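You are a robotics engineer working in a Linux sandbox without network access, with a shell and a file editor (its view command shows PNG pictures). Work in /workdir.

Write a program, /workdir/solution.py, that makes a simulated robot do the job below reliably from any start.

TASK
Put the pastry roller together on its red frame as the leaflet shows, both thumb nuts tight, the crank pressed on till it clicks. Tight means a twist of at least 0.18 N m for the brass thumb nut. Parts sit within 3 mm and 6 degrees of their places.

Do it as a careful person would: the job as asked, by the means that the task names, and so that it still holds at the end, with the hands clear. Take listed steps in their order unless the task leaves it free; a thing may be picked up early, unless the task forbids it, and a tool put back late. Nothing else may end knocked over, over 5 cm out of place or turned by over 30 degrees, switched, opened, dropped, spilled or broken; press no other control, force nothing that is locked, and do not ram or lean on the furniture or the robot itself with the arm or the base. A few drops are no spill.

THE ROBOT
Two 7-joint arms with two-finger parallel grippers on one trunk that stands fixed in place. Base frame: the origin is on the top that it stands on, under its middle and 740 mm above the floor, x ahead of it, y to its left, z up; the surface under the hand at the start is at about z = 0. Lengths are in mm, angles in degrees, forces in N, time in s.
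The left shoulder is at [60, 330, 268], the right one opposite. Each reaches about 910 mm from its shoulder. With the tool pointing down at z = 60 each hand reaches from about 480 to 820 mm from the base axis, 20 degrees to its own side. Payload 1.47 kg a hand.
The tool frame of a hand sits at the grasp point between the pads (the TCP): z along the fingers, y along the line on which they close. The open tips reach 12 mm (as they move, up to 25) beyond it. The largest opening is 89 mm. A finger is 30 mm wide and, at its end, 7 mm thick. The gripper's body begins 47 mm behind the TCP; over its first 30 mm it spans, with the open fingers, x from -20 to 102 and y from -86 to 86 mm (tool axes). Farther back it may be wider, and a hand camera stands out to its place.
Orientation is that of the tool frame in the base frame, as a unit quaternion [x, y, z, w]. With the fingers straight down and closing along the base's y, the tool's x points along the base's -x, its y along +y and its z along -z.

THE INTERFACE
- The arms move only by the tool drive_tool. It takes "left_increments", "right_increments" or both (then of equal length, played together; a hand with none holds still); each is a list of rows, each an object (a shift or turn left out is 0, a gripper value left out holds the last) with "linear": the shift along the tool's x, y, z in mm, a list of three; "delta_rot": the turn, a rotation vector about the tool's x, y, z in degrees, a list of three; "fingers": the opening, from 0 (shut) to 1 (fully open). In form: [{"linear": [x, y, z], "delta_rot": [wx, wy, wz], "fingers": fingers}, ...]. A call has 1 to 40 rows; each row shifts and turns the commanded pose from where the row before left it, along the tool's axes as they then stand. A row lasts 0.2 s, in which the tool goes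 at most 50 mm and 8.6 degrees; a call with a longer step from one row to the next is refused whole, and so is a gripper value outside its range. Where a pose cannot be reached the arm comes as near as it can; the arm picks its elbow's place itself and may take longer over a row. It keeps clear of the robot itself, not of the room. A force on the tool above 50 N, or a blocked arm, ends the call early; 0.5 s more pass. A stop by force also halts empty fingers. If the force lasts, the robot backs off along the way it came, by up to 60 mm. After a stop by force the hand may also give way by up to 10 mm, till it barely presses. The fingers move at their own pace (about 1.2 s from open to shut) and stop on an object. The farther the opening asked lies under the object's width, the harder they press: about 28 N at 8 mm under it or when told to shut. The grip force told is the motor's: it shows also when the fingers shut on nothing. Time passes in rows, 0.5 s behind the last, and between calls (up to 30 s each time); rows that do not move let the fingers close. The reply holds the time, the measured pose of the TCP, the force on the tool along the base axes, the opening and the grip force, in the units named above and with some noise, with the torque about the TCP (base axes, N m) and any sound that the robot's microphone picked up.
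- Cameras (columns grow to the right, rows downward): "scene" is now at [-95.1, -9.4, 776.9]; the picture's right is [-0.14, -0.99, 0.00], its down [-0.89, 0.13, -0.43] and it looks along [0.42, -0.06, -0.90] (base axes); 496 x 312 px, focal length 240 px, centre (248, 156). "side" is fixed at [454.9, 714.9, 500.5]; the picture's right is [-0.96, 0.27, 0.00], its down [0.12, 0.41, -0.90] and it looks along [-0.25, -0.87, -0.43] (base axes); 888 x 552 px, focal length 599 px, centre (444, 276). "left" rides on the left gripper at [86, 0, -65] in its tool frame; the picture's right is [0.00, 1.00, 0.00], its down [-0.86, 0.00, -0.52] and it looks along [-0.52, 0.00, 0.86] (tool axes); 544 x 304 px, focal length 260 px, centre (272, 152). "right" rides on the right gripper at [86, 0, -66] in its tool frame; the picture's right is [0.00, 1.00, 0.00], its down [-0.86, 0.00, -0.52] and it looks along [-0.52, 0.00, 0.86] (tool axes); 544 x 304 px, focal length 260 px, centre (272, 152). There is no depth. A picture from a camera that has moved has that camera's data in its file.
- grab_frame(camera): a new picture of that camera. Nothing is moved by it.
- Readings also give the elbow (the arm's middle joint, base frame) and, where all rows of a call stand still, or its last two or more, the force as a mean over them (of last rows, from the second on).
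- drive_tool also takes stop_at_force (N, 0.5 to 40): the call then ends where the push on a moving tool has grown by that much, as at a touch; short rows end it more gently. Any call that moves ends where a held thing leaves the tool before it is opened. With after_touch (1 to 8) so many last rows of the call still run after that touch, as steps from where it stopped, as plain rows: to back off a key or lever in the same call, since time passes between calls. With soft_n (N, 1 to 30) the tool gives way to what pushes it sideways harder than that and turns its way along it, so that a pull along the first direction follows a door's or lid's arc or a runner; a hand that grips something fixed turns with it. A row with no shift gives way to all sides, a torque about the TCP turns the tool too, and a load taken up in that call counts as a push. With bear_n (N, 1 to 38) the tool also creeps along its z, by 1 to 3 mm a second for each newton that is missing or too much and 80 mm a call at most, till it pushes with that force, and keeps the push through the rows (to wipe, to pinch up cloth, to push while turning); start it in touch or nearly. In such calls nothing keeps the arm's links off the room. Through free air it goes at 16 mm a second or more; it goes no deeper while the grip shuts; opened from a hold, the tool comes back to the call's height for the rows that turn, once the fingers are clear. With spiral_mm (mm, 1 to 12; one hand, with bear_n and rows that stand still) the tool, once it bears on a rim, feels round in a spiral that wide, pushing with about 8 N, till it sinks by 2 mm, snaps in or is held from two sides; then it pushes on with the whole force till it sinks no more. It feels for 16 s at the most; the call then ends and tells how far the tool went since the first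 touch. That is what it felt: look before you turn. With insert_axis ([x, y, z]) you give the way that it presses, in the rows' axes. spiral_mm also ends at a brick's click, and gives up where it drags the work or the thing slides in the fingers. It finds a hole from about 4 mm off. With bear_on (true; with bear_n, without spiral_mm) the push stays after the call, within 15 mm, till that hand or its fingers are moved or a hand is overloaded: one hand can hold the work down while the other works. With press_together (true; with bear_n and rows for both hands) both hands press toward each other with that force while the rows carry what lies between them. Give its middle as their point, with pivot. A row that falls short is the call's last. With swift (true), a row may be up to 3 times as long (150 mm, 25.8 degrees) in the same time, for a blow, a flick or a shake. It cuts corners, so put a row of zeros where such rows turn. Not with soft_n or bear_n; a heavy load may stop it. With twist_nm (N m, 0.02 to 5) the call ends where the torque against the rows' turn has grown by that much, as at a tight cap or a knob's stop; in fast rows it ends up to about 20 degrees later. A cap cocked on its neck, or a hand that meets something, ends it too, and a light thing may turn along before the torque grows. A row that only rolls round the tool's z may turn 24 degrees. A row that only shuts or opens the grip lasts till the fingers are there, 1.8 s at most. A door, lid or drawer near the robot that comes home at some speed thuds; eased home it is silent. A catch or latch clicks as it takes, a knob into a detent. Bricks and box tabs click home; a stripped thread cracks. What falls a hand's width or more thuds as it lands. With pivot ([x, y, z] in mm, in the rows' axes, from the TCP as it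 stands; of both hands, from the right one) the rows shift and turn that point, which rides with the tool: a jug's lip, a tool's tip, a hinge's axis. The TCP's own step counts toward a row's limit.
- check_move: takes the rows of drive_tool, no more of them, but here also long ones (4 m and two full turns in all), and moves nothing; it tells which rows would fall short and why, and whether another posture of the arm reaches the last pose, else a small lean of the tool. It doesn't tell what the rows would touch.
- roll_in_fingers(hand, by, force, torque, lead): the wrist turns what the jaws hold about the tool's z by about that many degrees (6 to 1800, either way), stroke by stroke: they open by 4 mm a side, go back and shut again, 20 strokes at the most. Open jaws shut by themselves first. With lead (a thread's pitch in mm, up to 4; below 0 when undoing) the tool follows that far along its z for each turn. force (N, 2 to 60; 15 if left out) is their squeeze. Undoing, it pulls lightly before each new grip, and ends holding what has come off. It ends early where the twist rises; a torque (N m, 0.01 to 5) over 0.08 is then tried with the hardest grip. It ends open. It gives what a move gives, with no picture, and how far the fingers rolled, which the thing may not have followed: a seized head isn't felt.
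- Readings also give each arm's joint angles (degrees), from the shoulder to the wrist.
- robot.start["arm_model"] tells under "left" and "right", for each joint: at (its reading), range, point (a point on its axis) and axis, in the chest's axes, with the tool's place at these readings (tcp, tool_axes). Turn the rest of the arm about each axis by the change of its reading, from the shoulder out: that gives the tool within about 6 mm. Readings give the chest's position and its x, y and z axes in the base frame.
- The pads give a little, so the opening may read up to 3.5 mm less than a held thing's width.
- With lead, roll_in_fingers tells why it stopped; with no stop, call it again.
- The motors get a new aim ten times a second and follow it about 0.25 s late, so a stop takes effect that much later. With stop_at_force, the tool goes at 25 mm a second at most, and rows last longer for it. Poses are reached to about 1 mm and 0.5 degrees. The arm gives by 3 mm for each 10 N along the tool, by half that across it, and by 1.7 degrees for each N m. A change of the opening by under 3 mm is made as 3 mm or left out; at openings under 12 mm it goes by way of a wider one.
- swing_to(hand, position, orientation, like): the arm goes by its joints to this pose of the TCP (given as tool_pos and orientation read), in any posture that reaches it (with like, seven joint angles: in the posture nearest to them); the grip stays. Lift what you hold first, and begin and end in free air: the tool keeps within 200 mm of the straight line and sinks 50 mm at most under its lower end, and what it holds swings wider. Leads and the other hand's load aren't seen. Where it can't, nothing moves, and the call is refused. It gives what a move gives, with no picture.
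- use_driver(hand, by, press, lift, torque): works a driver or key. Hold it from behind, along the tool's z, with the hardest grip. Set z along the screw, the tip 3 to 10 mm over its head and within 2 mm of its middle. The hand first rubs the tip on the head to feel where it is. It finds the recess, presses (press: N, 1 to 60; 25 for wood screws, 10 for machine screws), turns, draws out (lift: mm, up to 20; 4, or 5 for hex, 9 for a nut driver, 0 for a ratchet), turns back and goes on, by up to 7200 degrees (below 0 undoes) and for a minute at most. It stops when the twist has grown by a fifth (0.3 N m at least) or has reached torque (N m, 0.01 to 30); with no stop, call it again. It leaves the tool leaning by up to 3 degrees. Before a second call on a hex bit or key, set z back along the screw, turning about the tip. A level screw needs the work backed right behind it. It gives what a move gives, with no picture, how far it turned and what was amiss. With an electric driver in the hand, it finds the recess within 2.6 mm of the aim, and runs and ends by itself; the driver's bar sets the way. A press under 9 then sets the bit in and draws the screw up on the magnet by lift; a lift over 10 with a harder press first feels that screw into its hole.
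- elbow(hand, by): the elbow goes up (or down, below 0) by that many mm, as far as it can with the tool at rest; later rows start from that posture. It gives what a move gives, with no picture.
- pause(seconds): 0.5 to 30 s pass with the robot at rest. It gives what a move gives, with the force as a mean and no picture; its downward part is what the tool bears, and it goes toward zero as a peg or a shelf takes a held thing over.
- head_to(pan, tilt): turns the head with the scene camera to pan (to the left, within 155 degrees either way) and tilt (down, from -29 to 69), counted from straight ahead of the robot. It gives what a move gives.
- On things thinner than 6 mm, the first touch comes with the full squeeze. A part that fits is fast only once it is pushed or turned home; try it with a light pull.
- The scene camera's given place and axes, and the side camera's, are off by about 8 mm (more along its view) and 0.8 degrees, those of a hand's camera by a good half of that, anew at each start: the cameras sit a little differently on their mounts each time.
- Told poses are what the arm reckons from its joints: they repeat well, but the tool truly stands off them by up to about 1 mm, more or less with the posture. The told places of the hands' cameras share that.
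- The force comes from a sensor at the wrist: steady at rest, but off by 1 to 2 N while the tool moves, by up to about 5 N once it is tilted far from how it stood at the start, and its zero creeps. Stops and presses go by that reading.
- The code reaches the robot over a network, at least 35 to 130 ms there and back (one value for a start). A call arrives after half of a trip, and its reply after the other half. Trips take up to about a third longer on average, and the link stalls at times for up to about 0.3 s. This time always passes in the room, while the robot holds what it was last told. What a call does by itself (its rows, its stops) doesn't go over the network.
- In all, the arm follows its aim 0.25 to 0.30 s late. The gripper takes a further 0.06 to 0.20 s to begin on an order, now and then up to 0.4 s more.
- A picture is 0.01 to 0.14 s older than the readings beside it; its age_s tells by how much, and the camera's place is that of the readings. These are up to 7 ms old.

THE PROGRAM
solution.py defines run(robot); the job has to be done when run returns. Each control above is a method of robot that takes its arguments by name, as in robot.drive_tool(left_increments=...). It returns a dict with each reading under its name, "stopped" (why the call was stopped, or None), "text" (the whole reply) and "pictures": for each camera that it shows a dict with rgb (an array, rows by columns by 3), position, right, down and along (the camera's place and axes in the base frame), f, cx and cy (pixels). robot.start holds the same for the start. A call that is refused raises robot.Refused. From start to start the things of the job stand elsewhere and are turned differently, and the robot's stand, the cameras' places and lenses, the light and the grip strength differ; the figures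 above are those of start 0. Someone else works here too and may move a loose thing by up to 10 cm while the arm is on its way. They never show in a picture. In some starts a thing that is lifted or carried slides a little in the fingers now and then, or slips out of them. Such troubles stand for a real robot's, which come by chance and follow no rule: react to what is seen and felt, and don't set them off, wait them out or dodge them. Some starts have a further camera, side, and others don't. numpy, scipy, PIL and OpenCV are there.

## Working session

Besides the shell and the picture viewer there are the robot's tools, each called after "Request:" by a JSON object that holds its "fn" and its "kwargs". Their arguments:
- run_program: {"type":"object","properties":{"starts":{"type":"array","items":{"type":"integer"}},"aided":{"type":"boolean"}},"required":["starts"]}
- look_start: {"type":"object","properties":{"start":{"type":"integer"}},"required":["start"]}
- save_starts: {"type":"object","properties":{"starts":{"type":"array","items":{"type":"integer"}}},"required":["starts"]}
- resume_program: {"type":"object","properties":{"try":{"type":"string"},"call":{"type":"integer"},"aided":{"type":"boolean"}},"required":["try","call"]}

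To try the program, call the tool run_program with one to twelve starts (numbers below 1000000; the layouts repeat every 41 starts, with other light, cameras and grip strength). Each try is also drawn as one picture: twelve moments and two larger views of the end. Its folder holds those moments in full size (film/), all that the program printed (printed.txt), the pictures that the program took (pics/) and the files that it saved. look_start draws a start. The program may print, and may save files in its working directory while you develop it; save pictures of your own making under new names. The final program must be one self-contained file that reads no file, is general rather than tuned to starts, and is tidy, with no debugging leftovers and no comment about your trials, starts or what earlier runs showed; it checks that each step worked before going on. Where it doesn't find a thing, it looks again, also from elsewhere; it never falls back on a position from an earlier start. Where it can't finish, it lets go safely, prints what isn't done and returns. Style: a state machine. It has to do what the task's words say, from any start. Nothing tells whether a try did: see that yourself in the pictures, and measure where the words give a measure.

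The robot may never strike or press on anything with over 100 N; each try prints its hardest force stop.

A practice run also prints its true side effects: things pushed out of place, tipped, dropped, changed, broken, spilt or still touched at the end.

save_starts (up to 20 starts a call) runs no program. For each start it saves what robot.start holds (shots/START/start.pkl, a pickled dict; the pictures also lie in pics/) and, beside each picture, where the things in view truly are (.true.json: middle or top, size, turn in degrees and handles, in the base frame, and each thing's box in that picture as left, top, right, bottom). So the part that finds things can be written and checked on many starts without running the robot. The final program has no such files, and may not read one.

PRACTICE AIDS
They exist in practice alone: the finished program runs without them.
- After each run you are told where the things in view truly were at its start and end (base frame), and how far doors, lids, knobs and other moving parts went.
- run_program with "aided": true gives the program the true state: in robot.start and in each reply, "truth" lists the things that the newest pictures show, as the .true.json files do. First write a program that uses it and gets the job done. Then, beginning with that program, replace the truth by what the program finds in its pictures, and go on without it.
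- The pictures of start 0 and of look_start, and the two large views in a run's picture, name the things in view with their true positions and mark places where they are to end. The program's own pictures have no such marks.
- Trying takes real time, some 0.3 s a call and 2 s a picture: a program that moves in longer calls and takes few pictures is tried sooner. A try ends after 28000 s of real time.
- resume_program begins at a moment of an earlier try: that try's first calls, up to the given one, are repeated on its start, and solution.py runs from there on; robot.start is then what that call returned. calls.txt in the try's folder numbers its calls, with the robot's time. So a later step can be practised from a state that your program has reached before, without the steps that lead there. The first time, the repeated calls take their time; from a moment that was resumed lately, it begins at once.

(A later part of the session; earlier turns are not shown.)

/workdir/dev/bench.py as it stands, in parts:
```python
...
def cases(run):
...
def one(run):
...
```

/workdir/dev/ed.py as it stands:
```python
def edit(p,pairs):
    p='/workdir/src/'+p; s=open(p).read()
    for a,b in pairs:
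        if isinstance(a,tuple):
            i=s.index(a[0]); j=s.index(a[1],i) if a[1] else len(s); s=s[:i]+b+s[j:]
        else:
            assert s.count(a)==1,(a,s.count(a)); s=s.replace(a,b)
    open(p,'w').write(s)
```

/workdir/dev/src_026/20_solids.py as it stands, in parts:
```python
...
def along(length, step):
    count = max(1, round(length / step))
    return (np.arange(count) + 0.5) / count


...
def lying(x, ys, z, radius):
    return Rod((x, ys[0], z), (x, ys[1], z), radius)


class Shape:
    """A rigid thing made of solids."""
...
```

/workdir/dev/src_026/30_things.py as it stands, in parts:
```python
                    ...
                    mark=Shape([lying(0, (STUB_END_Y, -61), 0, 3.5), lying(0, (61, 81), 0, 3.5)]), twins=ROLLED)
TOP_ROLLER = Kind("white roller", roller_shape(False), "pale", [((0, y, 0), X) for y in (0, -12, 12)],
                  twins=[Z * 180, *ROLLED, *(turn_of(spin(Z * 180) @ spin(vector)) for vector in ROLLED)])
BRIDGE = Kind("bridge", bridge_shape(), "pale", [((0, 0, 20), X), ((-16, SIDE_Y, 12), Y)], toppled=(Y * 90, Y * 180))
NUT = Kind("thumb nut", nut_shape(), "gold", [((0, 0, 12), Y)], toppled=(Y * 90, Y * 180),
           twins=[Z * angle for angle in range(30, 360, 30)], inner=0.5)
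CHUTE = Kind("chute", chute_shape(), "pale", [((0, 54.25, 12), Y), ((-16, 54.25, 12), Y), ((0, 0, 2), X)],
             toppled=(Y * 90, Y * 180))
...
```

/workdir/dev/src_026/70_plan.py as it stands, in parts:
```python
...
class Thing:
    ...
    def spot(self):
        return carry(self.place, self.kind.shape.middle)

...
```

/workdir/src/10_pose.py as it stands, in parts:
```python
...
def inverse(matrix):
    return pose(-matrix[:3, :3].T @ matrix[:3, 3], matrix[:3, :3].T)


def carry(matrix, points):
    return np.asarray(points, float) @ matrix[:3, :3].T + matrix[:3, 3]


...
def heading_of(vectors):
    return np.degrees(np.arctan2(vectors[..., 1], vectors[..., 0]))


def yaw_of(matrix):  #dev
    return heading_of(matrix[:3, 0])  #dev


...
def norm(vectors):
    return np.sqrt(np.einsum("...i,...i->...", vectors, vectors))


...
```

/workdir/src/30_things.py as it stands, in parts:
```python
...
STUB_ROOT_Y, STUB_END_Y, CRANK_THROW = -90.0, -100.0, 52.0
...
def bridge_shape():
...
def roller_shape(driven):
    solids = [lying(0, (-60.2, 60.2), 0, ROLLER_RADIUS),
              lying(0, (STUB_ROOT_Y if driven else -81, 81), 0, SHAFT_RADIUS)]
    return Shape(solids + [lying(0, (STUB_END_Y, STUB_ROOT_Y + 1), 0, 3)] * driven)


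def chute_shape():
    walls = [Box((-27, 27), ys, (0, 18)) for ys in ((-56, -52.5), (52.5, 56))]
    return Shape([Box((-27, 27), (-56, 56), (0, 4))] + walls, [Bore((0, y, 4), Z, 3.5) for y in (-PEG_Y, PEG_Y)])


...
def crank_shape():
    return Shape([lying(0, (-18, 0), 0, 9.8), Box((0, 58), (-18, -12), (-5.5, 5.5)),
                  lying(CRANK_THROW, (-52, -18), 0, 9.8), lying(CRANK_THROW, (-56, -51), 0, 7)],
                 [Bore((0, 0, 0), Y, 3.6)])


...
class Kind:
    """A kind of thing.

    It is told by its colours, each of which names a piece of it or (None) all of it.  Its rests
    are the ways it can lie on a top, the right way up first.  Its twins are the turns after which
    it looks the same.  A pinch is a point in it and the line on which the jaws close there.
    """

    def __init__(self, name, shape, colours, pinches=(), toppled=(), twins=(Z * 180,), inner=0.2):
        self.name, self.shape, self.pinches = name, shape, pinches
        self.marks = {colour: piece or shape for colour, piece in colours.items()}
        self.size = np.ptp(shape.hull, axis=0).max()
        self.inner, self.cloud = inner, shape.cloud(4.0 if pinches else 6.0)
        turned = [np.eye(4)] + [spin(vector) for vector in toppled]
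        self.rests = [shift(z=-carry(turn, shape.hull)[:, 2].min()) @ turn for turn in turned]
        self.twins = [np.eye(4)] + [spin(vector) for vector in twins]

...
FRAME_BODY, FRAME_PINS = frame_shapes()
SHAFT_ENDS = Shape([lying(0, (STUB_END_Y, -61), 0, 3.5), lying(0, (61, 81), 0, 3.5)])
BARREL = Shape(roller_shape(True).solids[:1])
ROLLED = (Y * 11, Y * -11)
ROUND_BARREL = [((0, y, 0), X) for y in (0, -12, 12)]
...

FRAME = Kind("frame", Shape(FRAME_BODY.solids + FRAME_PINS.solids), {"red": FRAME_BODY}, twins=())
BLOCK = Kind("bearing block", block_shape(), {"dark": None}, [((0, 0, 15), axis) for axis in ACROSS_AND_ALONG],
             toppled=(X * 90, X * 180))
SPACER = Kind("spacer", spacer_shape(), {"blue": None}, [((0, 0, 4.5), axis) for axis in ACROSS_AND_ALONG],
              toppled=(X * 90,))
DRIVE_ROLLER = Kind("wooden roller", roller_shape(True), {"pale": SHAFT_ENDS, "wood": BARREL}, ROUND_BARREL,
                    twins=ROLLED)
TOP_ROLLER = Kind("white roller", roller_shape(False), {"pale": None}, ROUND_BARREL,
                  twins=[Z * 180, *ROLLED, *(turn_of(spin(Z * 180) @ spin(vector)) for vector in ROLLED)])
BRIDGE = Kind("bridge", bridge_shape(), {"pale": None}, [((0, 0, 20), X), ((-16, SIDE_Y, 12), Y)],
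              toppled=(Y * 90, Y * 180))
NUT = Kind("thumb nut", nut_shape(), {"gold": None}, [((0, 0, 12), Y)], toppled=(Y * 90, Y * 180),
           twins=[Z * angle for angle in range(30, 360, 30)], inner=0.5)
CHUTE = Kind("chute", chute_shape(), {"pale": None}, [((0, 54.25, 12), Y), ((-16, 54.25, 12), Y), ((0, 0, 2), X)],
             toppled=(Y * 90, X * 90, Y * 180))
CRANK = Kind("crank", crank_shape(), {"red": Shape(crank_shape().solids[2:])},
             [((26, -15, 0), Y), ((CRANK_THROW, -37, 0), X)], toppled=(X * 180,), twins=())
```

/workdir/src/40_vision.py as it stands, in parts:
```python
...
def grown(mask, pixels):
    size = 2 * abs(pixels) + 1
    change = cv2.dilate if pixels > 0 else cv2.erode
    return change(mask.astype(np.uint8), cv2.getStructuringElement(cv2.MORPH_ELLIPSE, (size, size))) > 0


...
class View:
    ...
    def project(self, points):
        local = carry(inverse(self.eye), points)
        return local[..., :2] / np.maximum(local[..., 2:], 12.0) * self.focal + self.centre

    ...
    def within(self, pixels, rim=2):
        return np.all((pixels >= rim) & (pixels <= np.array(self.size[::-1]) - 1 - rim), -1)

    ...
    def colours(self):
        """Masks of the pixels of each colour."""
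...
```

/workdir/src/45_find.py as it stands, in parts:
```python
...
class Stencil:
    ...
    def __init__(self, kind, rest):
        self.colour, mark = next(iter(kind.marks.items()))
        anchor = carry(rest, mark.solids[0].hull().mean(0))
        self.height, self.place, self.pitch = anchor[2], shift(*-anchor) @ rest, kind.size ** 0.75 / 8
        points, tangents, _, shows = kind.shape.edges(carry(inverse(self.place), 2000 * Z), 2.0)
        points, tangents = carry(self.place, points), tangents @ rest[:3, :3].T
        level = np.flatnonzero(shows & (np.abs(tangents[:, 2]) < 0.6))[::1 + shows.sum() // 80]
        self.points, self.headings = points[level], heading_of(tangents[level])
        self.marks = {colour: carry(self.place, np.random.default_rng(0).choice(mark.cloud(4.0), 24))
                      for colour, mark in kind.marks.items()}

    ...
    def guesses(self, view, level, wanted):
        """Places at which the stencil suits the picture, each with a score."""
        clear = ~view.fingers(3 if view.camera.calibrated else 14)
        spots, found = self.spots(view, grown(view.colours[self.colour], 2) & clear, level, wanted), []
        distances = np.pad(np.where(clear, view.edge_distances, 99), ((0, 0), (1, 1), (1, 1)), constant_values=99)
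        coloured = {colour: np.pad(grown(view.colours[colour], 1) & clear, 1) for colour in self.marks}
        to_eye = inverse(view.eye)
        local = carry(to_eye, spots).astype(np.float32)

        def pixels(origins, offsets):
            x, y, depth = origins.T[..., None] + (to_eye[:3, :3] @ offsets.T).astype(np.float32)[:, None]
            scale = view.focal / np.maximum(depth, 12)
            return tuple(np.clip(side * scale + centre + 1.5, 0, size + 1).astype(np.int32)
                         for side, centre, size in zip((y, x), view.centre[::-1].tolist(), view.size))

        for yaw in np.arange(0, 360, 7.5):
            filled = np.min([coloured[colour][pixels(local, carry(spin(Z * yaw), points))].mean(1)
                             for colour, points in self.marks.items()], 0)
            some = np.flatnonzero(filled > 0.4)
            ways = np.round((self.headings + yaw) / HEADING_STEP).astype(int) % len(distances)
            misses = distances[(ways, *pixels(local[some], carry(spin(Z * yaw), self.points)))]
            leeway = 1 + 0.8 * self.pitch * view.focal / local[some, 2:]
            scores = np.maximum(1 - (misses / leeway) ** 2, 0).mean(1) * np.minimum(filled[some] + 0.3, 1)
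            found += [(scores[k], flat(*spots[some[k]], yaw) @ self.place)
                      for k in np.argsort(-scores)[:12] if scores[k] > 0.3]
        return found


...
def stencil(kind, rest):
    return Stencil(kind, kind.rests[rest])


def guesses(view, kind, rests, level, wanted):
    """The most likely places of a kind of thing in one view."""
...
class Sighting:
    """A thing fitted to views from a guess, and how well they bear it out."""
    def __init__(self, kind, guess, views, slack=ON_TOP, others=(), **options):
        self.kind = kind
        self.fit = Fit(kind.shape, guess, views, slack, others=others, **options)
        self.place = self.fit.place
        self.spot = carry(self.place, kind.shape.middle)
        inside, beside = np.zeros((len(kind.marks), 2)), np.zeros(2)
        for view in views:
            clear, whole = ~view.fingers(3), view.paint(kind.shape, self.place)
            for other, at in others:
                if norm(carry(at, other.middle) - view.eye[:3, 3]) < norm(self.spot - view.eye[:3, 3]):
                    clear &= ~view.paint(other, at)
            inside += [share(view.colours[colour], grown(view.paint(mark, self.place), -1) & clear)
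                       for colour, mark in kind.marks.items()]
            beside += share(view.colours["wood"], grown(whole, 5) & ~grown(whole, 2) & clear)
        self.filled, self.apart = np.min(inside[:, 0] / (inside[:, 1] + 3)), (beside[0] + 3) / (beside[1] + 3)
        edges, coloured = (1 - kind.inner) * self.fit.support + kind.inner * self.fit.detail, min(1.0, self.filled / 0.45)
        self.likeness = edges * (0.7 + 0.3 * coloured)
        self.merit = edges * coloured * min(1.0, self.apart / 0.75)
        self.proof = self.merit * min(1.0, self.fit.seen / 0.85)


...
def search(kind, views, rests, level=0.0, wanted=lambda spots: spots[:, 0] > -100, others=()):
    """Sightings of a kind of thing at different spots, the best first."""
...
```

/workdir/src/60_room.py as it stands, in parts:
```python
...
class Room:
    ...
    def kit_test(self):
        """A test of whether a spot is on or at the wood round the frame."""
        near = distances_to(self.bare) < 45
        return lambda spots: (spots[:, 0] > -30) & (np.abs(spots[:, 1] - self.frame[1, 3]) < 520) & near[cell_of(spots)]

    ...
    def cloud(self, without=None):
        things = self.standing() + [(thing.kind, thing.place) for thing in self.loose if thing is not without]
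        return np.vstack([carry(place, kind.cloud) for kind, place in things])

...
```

View /workdir/pics/a.png

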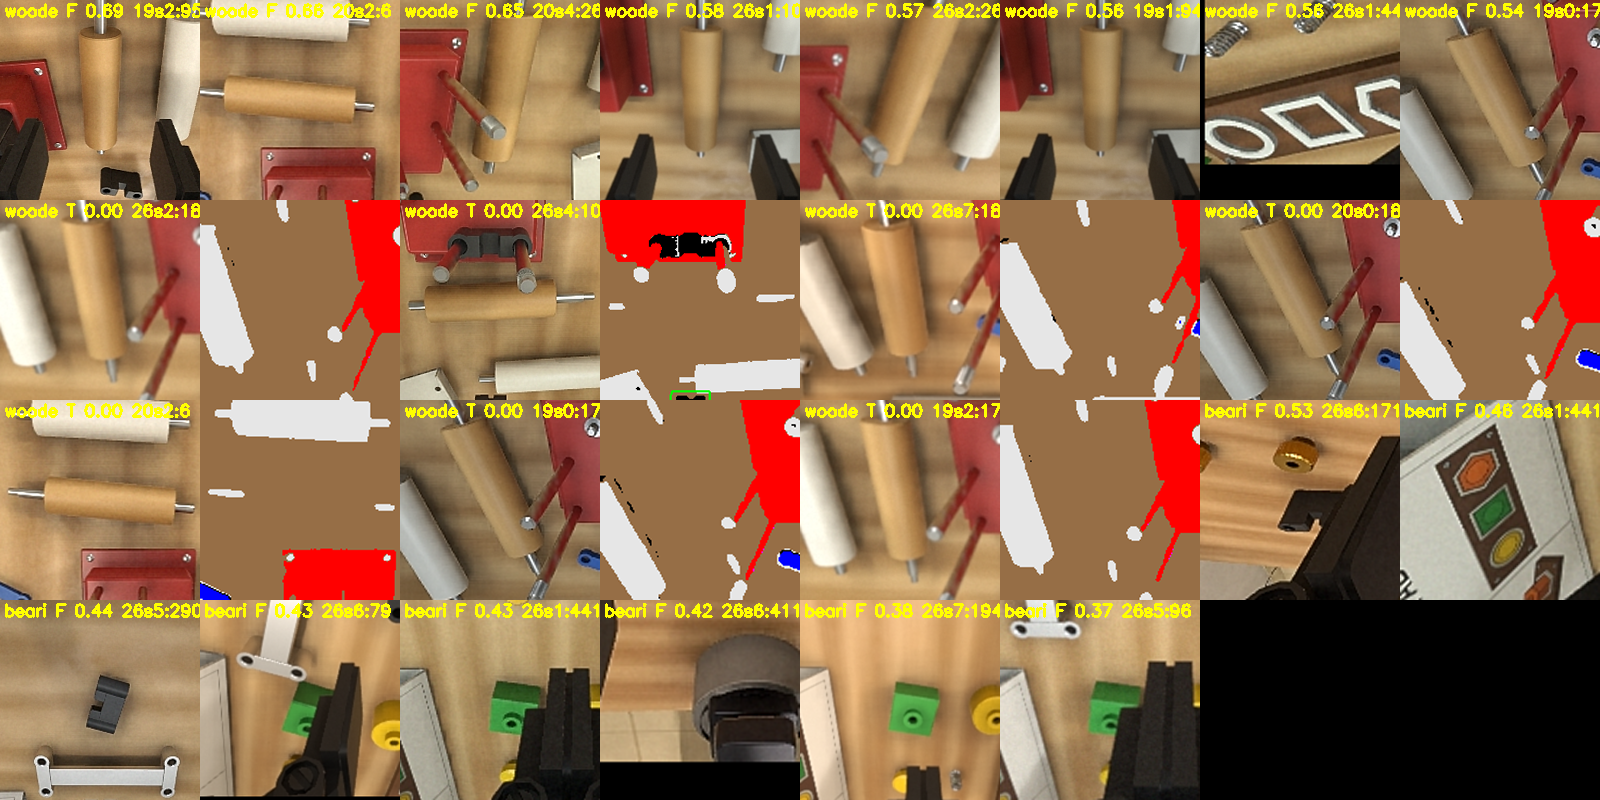

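```bash
cd /workdir; python3 - <<'E'
exec(open('dev/ed.py').read())
edit('30_things.py',[('''    It is told by its colours, each of which names a piece of it or (None) all of it.  Its rests
    are the ways it can lie on a top, the right way up first.  Its twins are the turns after which
    it looks the same.  A pinch is a point in it and the line on which the jaws close there.
''','''    It is told by its marks: a colour for all of it, or colours with the pieces that have them.  Its
    rests are the ways it can lie on a top, the right way up first.  Its twins are the turns after
    which it looks the same.  A pinch is a point in it and the line on which the jaws close there.
'''),
('name, shape, colours, pinches=()','name, shape, marks, pinches=()'),
('''{colour: piece or shape for colour, piece in colours.items()}''','''[(marks, shape)] if isinstance(marks, str) else marks'''),
('''SHAFT_ENDS = Shape([lying(0, (STUB_END_Y, -61), 0, 3.5), lying(0, (61, 81), 0, 3.5)])
BARREL = Shape(roller_shape(True).solids[:1])
''','''WOODEN_MARKS = [("pale", Shape([lying(0, (-90, -61), 0, 3.5), lying(0, (61, 81), 0, 3.5)])),
                ("pale", Shape([lying(0, (STUB_END_Y + 1, -84), 0, 3.5)])),
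                ("wood", Shape(roller_shape(True).solids[:1]))]
'''),
('''{"pale": SHAFT_ENDS, "wood": BARREL}, ROUND_BARREL,
                    twins=ROLLED)''','WOODEN_MARKS, ROUND_BARREL, twins=ROLLED)'),
('{"red": FRAME_BODY}','[("red", FRAME_BODY)]'),('{"dark": None}','"dark"'),('{"blue": None}','"blue"'),('{"gold": None}','"gold"'),
('roller_shape(False), {"pale": None}','roller_shape(False), "pale"'),('bridge_shape(), {"pale": None}','bridge_shape(), "pale"'),('chute_shape(), {"pale": None}','chute_shape(), "pale"'),
('{"red": Shape(crank_shape().solids[2:])}','[("red", Shape(crank_shape().solids[2:]))]')])
edit('45_find.py',[('next(iter(kind.marks.items()))','kind.marks[0]'),
('''{colour: carry(self.place, np.random.default_rng(0).choice(mark.cloud(4.0), 24))
                      for colour, mark in kind.marks.items()}''','''[(colour, carry(self.place, np.random.default_rng(0).choice(mark.cloud(4.0), 24)))
                      for colour, mark in kind.marks]'''),
('for colour in self.marks}','for colour, _ in self.marks}'),('in self.marks.items()], 0)','in self.marks], 0)'),
('for colour, mark in kind.marks.items()]','for colour, mark in kind.marks]'),
('''        self.filled, self.apart = np.min(inside[:, 0] / (inside[:, 1] + 3)), (beside[0] + 3) / (beside[1] + 3)
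''','''        self.filled, self.apart = np.min((inside[:, 0] + 1) / (inside[:, 1] + 2)), (beside[0] + 3) / (beside[1] + 3)
''')])
E
export OMP_NUM_THREADS=1 OPENBLAS_NUM_THREADS=1; time python3 dev/bench.py woo 1 026,020,019; python3 dev/bshow.py wooden:F:8 wooden:T:8 
```

```text
wooden roller 46 hit 0.65 pct [0.   0.   0.   0.57 0.74] false 72 20s0:197=0.56 26s1:437=0.55 26s8:109=0.47 26s5:22=0.46 26s7:315=0.46 26s5:43=0.46 26s8:226=0.45 t 0.33
woode F 0.56 20s0:197 [233. 530.  18.] ('orange stamp shell', [230.0, 370.0, 17.0])
woode F 0.55 26s1:437 [317. 576.  18.] ('orange stamp shell', [280.0, 420.0, 17.0])
woode F 0.47 26s8:109 [ 381. -169.   17.] ('wooden drive roller', [393.0, -169.0, 18.0])
woode F 0.46 26s5:22 [490. 151.  18.] ('roller bridge', [484.0, 151.0, 12.0])
woode F 0.46 26s7:315 [ 381. -232.   18.] ('wooden drive roller', [392.0, -234.0, 18.0])
woode F 0.45 26s8:226 [504. 272.  18.] ('roller bridge', [335.0, 259.0, 12.0])
woode F 0.45 26s2:528 [   9. -654.   18.] ('roller crank', [338.0, -376.0, 54.0])
woode F 0.44 20s5:22 [478. 172.  18.] ('roller bridge', [484.0, 151.0, 12.0])
real	1m9.683s
user	2m15.761s
sys	0m1.956s
```

View /workdir/pics/a.png

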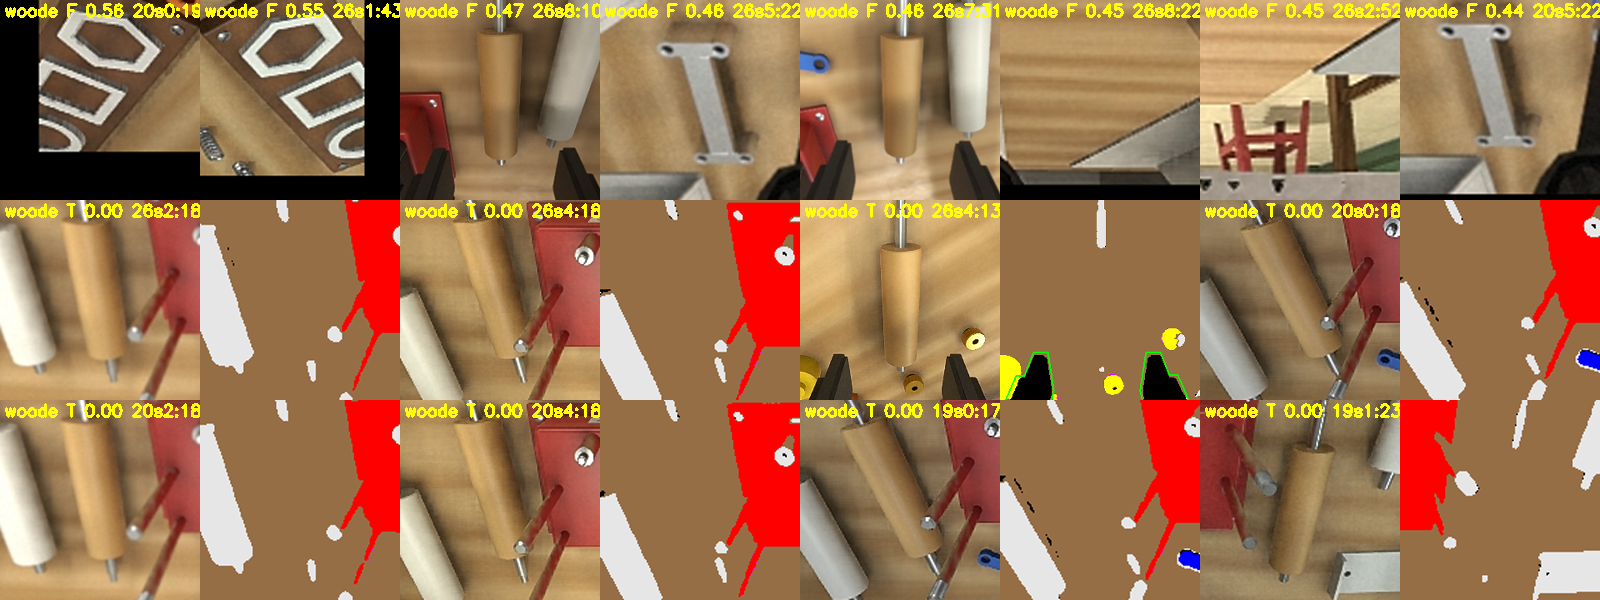

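```bash
cd /workdir; python3 - <<'E'
exec(open('dev/ed.py').read())
edit('45_find.py',[('''        level = np.flatnonzero(shows & (np.abs(tangents[:, 2]) < 0.6))[::1 + shows.sum() // 80]
        self.points, self.headings = points[level], heading_of(tangents[level])
''','''        level = shows & (np.abs(tangents[:, 2]) < 0.6)
        points, tangents = points[level], tangents[level]
        rarity = np.cumsum(np.sum(np.abs(tangents @ tangents.T) > 0.7, 1) ** -0.8)
        chosen = np.searchsorted(rarity, along(72, 1) * rarity[-1])
        self.points, self.headings = points[chosen], heading_of(tangents[chosen])
''')])
E
cat > dev/e1.py <<'E'
exec(open('/workdir/dev/bench.py').read().split("def one(")[0])
for run,n in (('026_start2',18),('026_start4',18),('026_start8',109),('019_start1',23)):
    v=[v for v in cases(run) if v.n==n][0]; k=DRIVE_ROLLER
    t=[t for t in v.truth if 'wooden' in t['name']][0]; print(run,t['centre'],t['yaw'])
    G=sorted(stencil(k,0).guesses(v,0,v.room.kit_test()),key=lambda g:-g[0])
    print([(round(float(s),2),carry(p,k.shape.middle)[:2].round().tolist(),round(yaw_of(p))) for s,p in G[:6]])
    for g in guesses(v,k,[0],0,v.room.kit_test())[:4]:
        s=Sighting(k,g,[v],others=v.others,reaches=(6,4,2.5,1.5)); print('   ',carry(g,k.shape.middle)[:2],round(yaw_of(g)),'->',s.spot[:2],round(yaw_of(s.place)),np.array([s.proof,s.fit.support,s.fit.detail,s.fit.seen,s.filled,s.apart]))
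E
export OMP_NUM_THREADS=1 OPENBLAS_NUM_THREADS=1; python3 dev/e1.py;  python3 dev/bench.py woo 1 026,020,019
```

```text
026_start2 [361.0, -410.0, 18.0] -95.0
[(0.53, [651.0, -540.0], 172), (0.53, [654.0, -541.0], 180), (0.51, [670.0, -540.0], 172), (0.49, [655.0, -582.0], 165), (0.49, [666.0, -541.0], 180), (0.48, [645.0, -540.0], 172)]
    [ 651.4 -540.4] 172 -> [ 646.95 -533.78] 175 [0.22 0.36 0.4  1.   0.54 0.44]
    [ 655.27 -581.89] 165 -> [ 657.87 -591.86] 162 [0.07 0.19 0.12 1.   0.7  0.31]
    [ 666.18 -540.96] 180 -> [ 669.98 -538.8 ] -177 [0.13 0.36 0.28 1.   0.59 0.28]
    [ 553.73 -559.25] -15 -> [ 551.47 -561.28] -16 [0.1  0.14 0.05 1.   0.55 0.62]
026_start4 [346.0, -194.0, 18.0] -87.0
[(0.67, [655.0, -347.0], 165), (0.67, [661.0, -347.0], 165), (0.66, [670.0, -343.0], 172), (0.66, [666.0, -344.0], 180), (0.65, [651.0, -343.0], 172), (0.65, [668.0, -347.0], 165)]
    [ 655.27 -347.5 ] 165 -> [ 654.09 -346.64] 167 [0.29 0.4  0.4  1.   0.62 0.55]
    [ 669.9  -343.01] 172 -> [ 669.66 -341.67] 175 [0.18 0.36 0.52 1.   0.6  0.34]
    [ 653.85 -343.58] 180 -> [ 648.05 -340.33] 178 [0.31 0.41 0.4  1.   0.59 0.57]
    [672.35 269.56] 0 -> [674.98 271.76] 1 [0.13 0.41 0.28 1.   0.62 0.25]
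026_start8 [393.0, -169.0, 18.0] -90.0
[(0.33, [378.0, -167.0], 90), (0.32, [200.0, -144.0], -8), (0.32, [268.0, -226.0], 82), (0.31, [298.0, -207.0], 82)]
    [ 378.12 -166.55] 90 -> [ 381.46 -169.09] 89 [0.47 0.54 0.16 1.   0.58 0.96]
    [ 199.83 -144.29] -8 -> [ 202.98 -145.92] -9 [0.18 0.22 0.2  0.71 0.46 0.85]
    [ 267.66 -225.78] 82 -> [ 270.23 -228.44] 81 [0.13 0.17 0.2  0.75 0.69 0.64]
    [ 298.5  -207.28] 82 -> [ 297.8 -209.5] 88 [0.13 0.14 0.16 0.85 0.49 0.68]
019_start1 [285.0, -159.0, 18.0] -89.0
[(0.53, [286.0, -169.0], 98), (0.42, [140.0, -239.0], 105), (0.4, [138.0, -249.0], 98), (0.4, [121.0, -245.0], 105), (0.39, [-9.0, 256.0], 142), (0.39, [47.0, -212.0], 7)]
    [ 286.16 -168.99] 98 -> [ 283.37 -167.66] 97 [0.29 0.25 0.42 1.   0.64 1.  ]
    [ 139.8  -239.14] 105 -> [ 141.6  -239.78] 105 [0.22 0.2  0.44 1.   0.68 0.66]
    [ -9.34 256.06] 142 -> [-11.51 254.43] 148 [0.13 0.22 0.22 0.93 0.89 0.43]
    [  46.9  -212.14] 7 -> [  40.65 -209.14] 12 [0.19 0.21 0.1  0.98 0.59 0.75]
wooden roller 46 hit 0.57 pct [0.   0.   0.   0.55 0.73] false 61 20s0:197=0.56 26s1:437=0.55 26s5:43=0.49 26s8:109=0.47 26s5:22=0.46 26s7:315=0.46 26s4:485=0.46 t 0.30
```

```bash
cd /workdir; python3 - <<'E'
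exec(open('dev/ed.py').read())
edit('45_find.py',[('''        for yaw in np.arange(0, 360, 7.5):
''','''        for yaw in 360 * along(2 * np.pi * norm(self.points).max(), 1.7 * self.pitch):
'''),
('''        spots, found = self.spots(view, grown(view.colours[self.colour], 2) & clear, level, wanted), []
''',''),
('''        coloured = {colour: np.pad(grown(view.colours[colour], 1) & clear, 1) for colour, _ in self.marks}
        to_eye = inverse(view.eye)
''','''        coloured = {colour: np.pad(grown(view.colours[colour], round(self.pitch / 2)) & clear, 1)
                    for colour, _ in self.marks}
        spots, found = self.spots(view, grown(view.colours[self.colour], 1) & clear, level, wanted), []
        to_eye = inverse(view.eye)
'''),('** -0.8)','** -0.6)')])
E
export OMP_NUM_THREADS=1 OPENBLAS_NUM_THREADS=1; python3 dev/bench.py woo 1 026,020,019;  python3 dev/bench.py blo,spa,whi,bri,nut,chu,cra 3 026
```

```text
wooden roller 46 hit 1.00 pct [0.54 0.6  0.66 0.74 0.78] false 67 26s1:437=0.55 26s2:106=0.53 26s5:43=0.50 20s5:43=0.50 26s4:42=0.46 20s5:22=0.45 26s2:106=0.44 t 0.38
bearing block 58 hit 0.91 pct [0.   0.64 0.79 0.89 0.93] false 16 26s2:297=0.60 26s4:189=0.55 26s5:312=0.49 26s5:218=0.48 26s5:285=0.47 26s5:299=0.44 26s1:186=0.43 t 0.40
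spacer 38 hit 1.00 pct [0.62 0.73 0.8  0.9  0.94] false 0  t 0.15
white roller 20 hit 1.00 pct [0.69 0.71 0.75 0.79 0.85] false 60 26s5:299=0.54 26s8:2=0.50 26s1:18=0.49 26s2:190=0.47 26s4:2=0.45 26s2:103=0.45 26s6:34=0.44 t 0.34
thumb nut 64 hit 0.97 pct [0.51 0.58 0.69 0.82 0.86] false 7 26s2:329=0.43 26s8:392=0.42 26s5:92=0.41 26s2:329=0.39 26s5:92=0.35 26s1:398=0.35 26s1:448=0.33 t 0.26
chute 16 hit 0.94 pct [0.39 0.67 0.71 0.76 0.92] false 89 26s7:234=0.54 26s4:276=0.53 26s4:189=0.49 26s4:100=0.47 26s1:437=0.46 26s6:504=0.46 26s5:299=0.46 t 0.38
bridge 14 hit 1.00 pct [0.72 0.74 0.8  0.83 0.88] false 9 26s2:103=0.40 26s6:504=0.39 26s2:190=0.39 26s4:485=0.35 26s6:504=0.34 26s4:34=0.33 26s4:18=0.32 t 0.42
crank 13 hit 1.00 pct [0.69 0.72 0.74 0.8  0.85] false 36 26s7:33=0.61 26s5:18=0.48 26s7:247=0.47 26s4:18=0.44 26s6:34=0.44 26s2:468=0.44 26s4:395=0.41 t 0.46
```

```bash
cd /workdir; python3 dev/bshow.py block:T:4 chute:T:1 nut:T:2 crank:F:4 block:F:3; python3 - <<'E'
exec(open('/workdir/dev/bench.py').read().split("def one(")[0])
# chute at the table's edge (start 5), all rests
for v in cases('026_start5'):
    t=[t for t in v.truth if 'chute' in t['name']]
    if t and v.within(v.project(np.array([t[0]['centre']])),30).all():
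        S=search(CHUTE,[v],range(4),wanted=v.room.kit_test(),others=v.others)
        print(v.n,t[0]['centre'],[(s.spot.round().tolist(),round(s.proof,2),round(s.apart,2)) for s in S[:3]])
E
```

```text
crank F 0.61 26s7:33 [ 484. -384.   10.] ('roller crank', [491.0, -388.0, 10.0])
crank F 0.48 26s5:18 [281. -48.  10.] ('brass thumb nut', [210.0, -61.0, 9.0])
crank F 0.47 26s7:247 [280.   4.  10.] ('bearing block', [339.0, 10.0, 70.0])
crank F 0.44 26s4:18 [282.   1.  10.] ('bearing block', [172.0, -44.0, 15.0])
beari F 0.60 26s2:297 [237. -75.  15.] ('bearing block', [340.0, -190.0, 70.0])
beari F 0.55 26s4:189 [213.   9.  15.] ('bearing block', [172.0, -44.0, 15.0])
beari F 0.49 26s5:312 [407. 160.  15.] ('bearing block', [407.0, 152.0, 7.0])
6 [518.0, -500.0, 9.0] [([518.0, -500.0, 9.0], np.float64(0.52), np.float64(0.66)), ([363.0, -328.0, 9.0], np.float64(0.52), np.float64(0.86)), ([583.0, -345.0, 9.0], np.float64(0.52), np.float64(0.54))]
8 [518.0, -500.0, 9.0] [([518.0, -499.0, 9.0], np.float64(0.52), np.float64(0.5)), ([51.0, -560.0, 9.0], np.float64(0.33), np.float64(0.56))]
```

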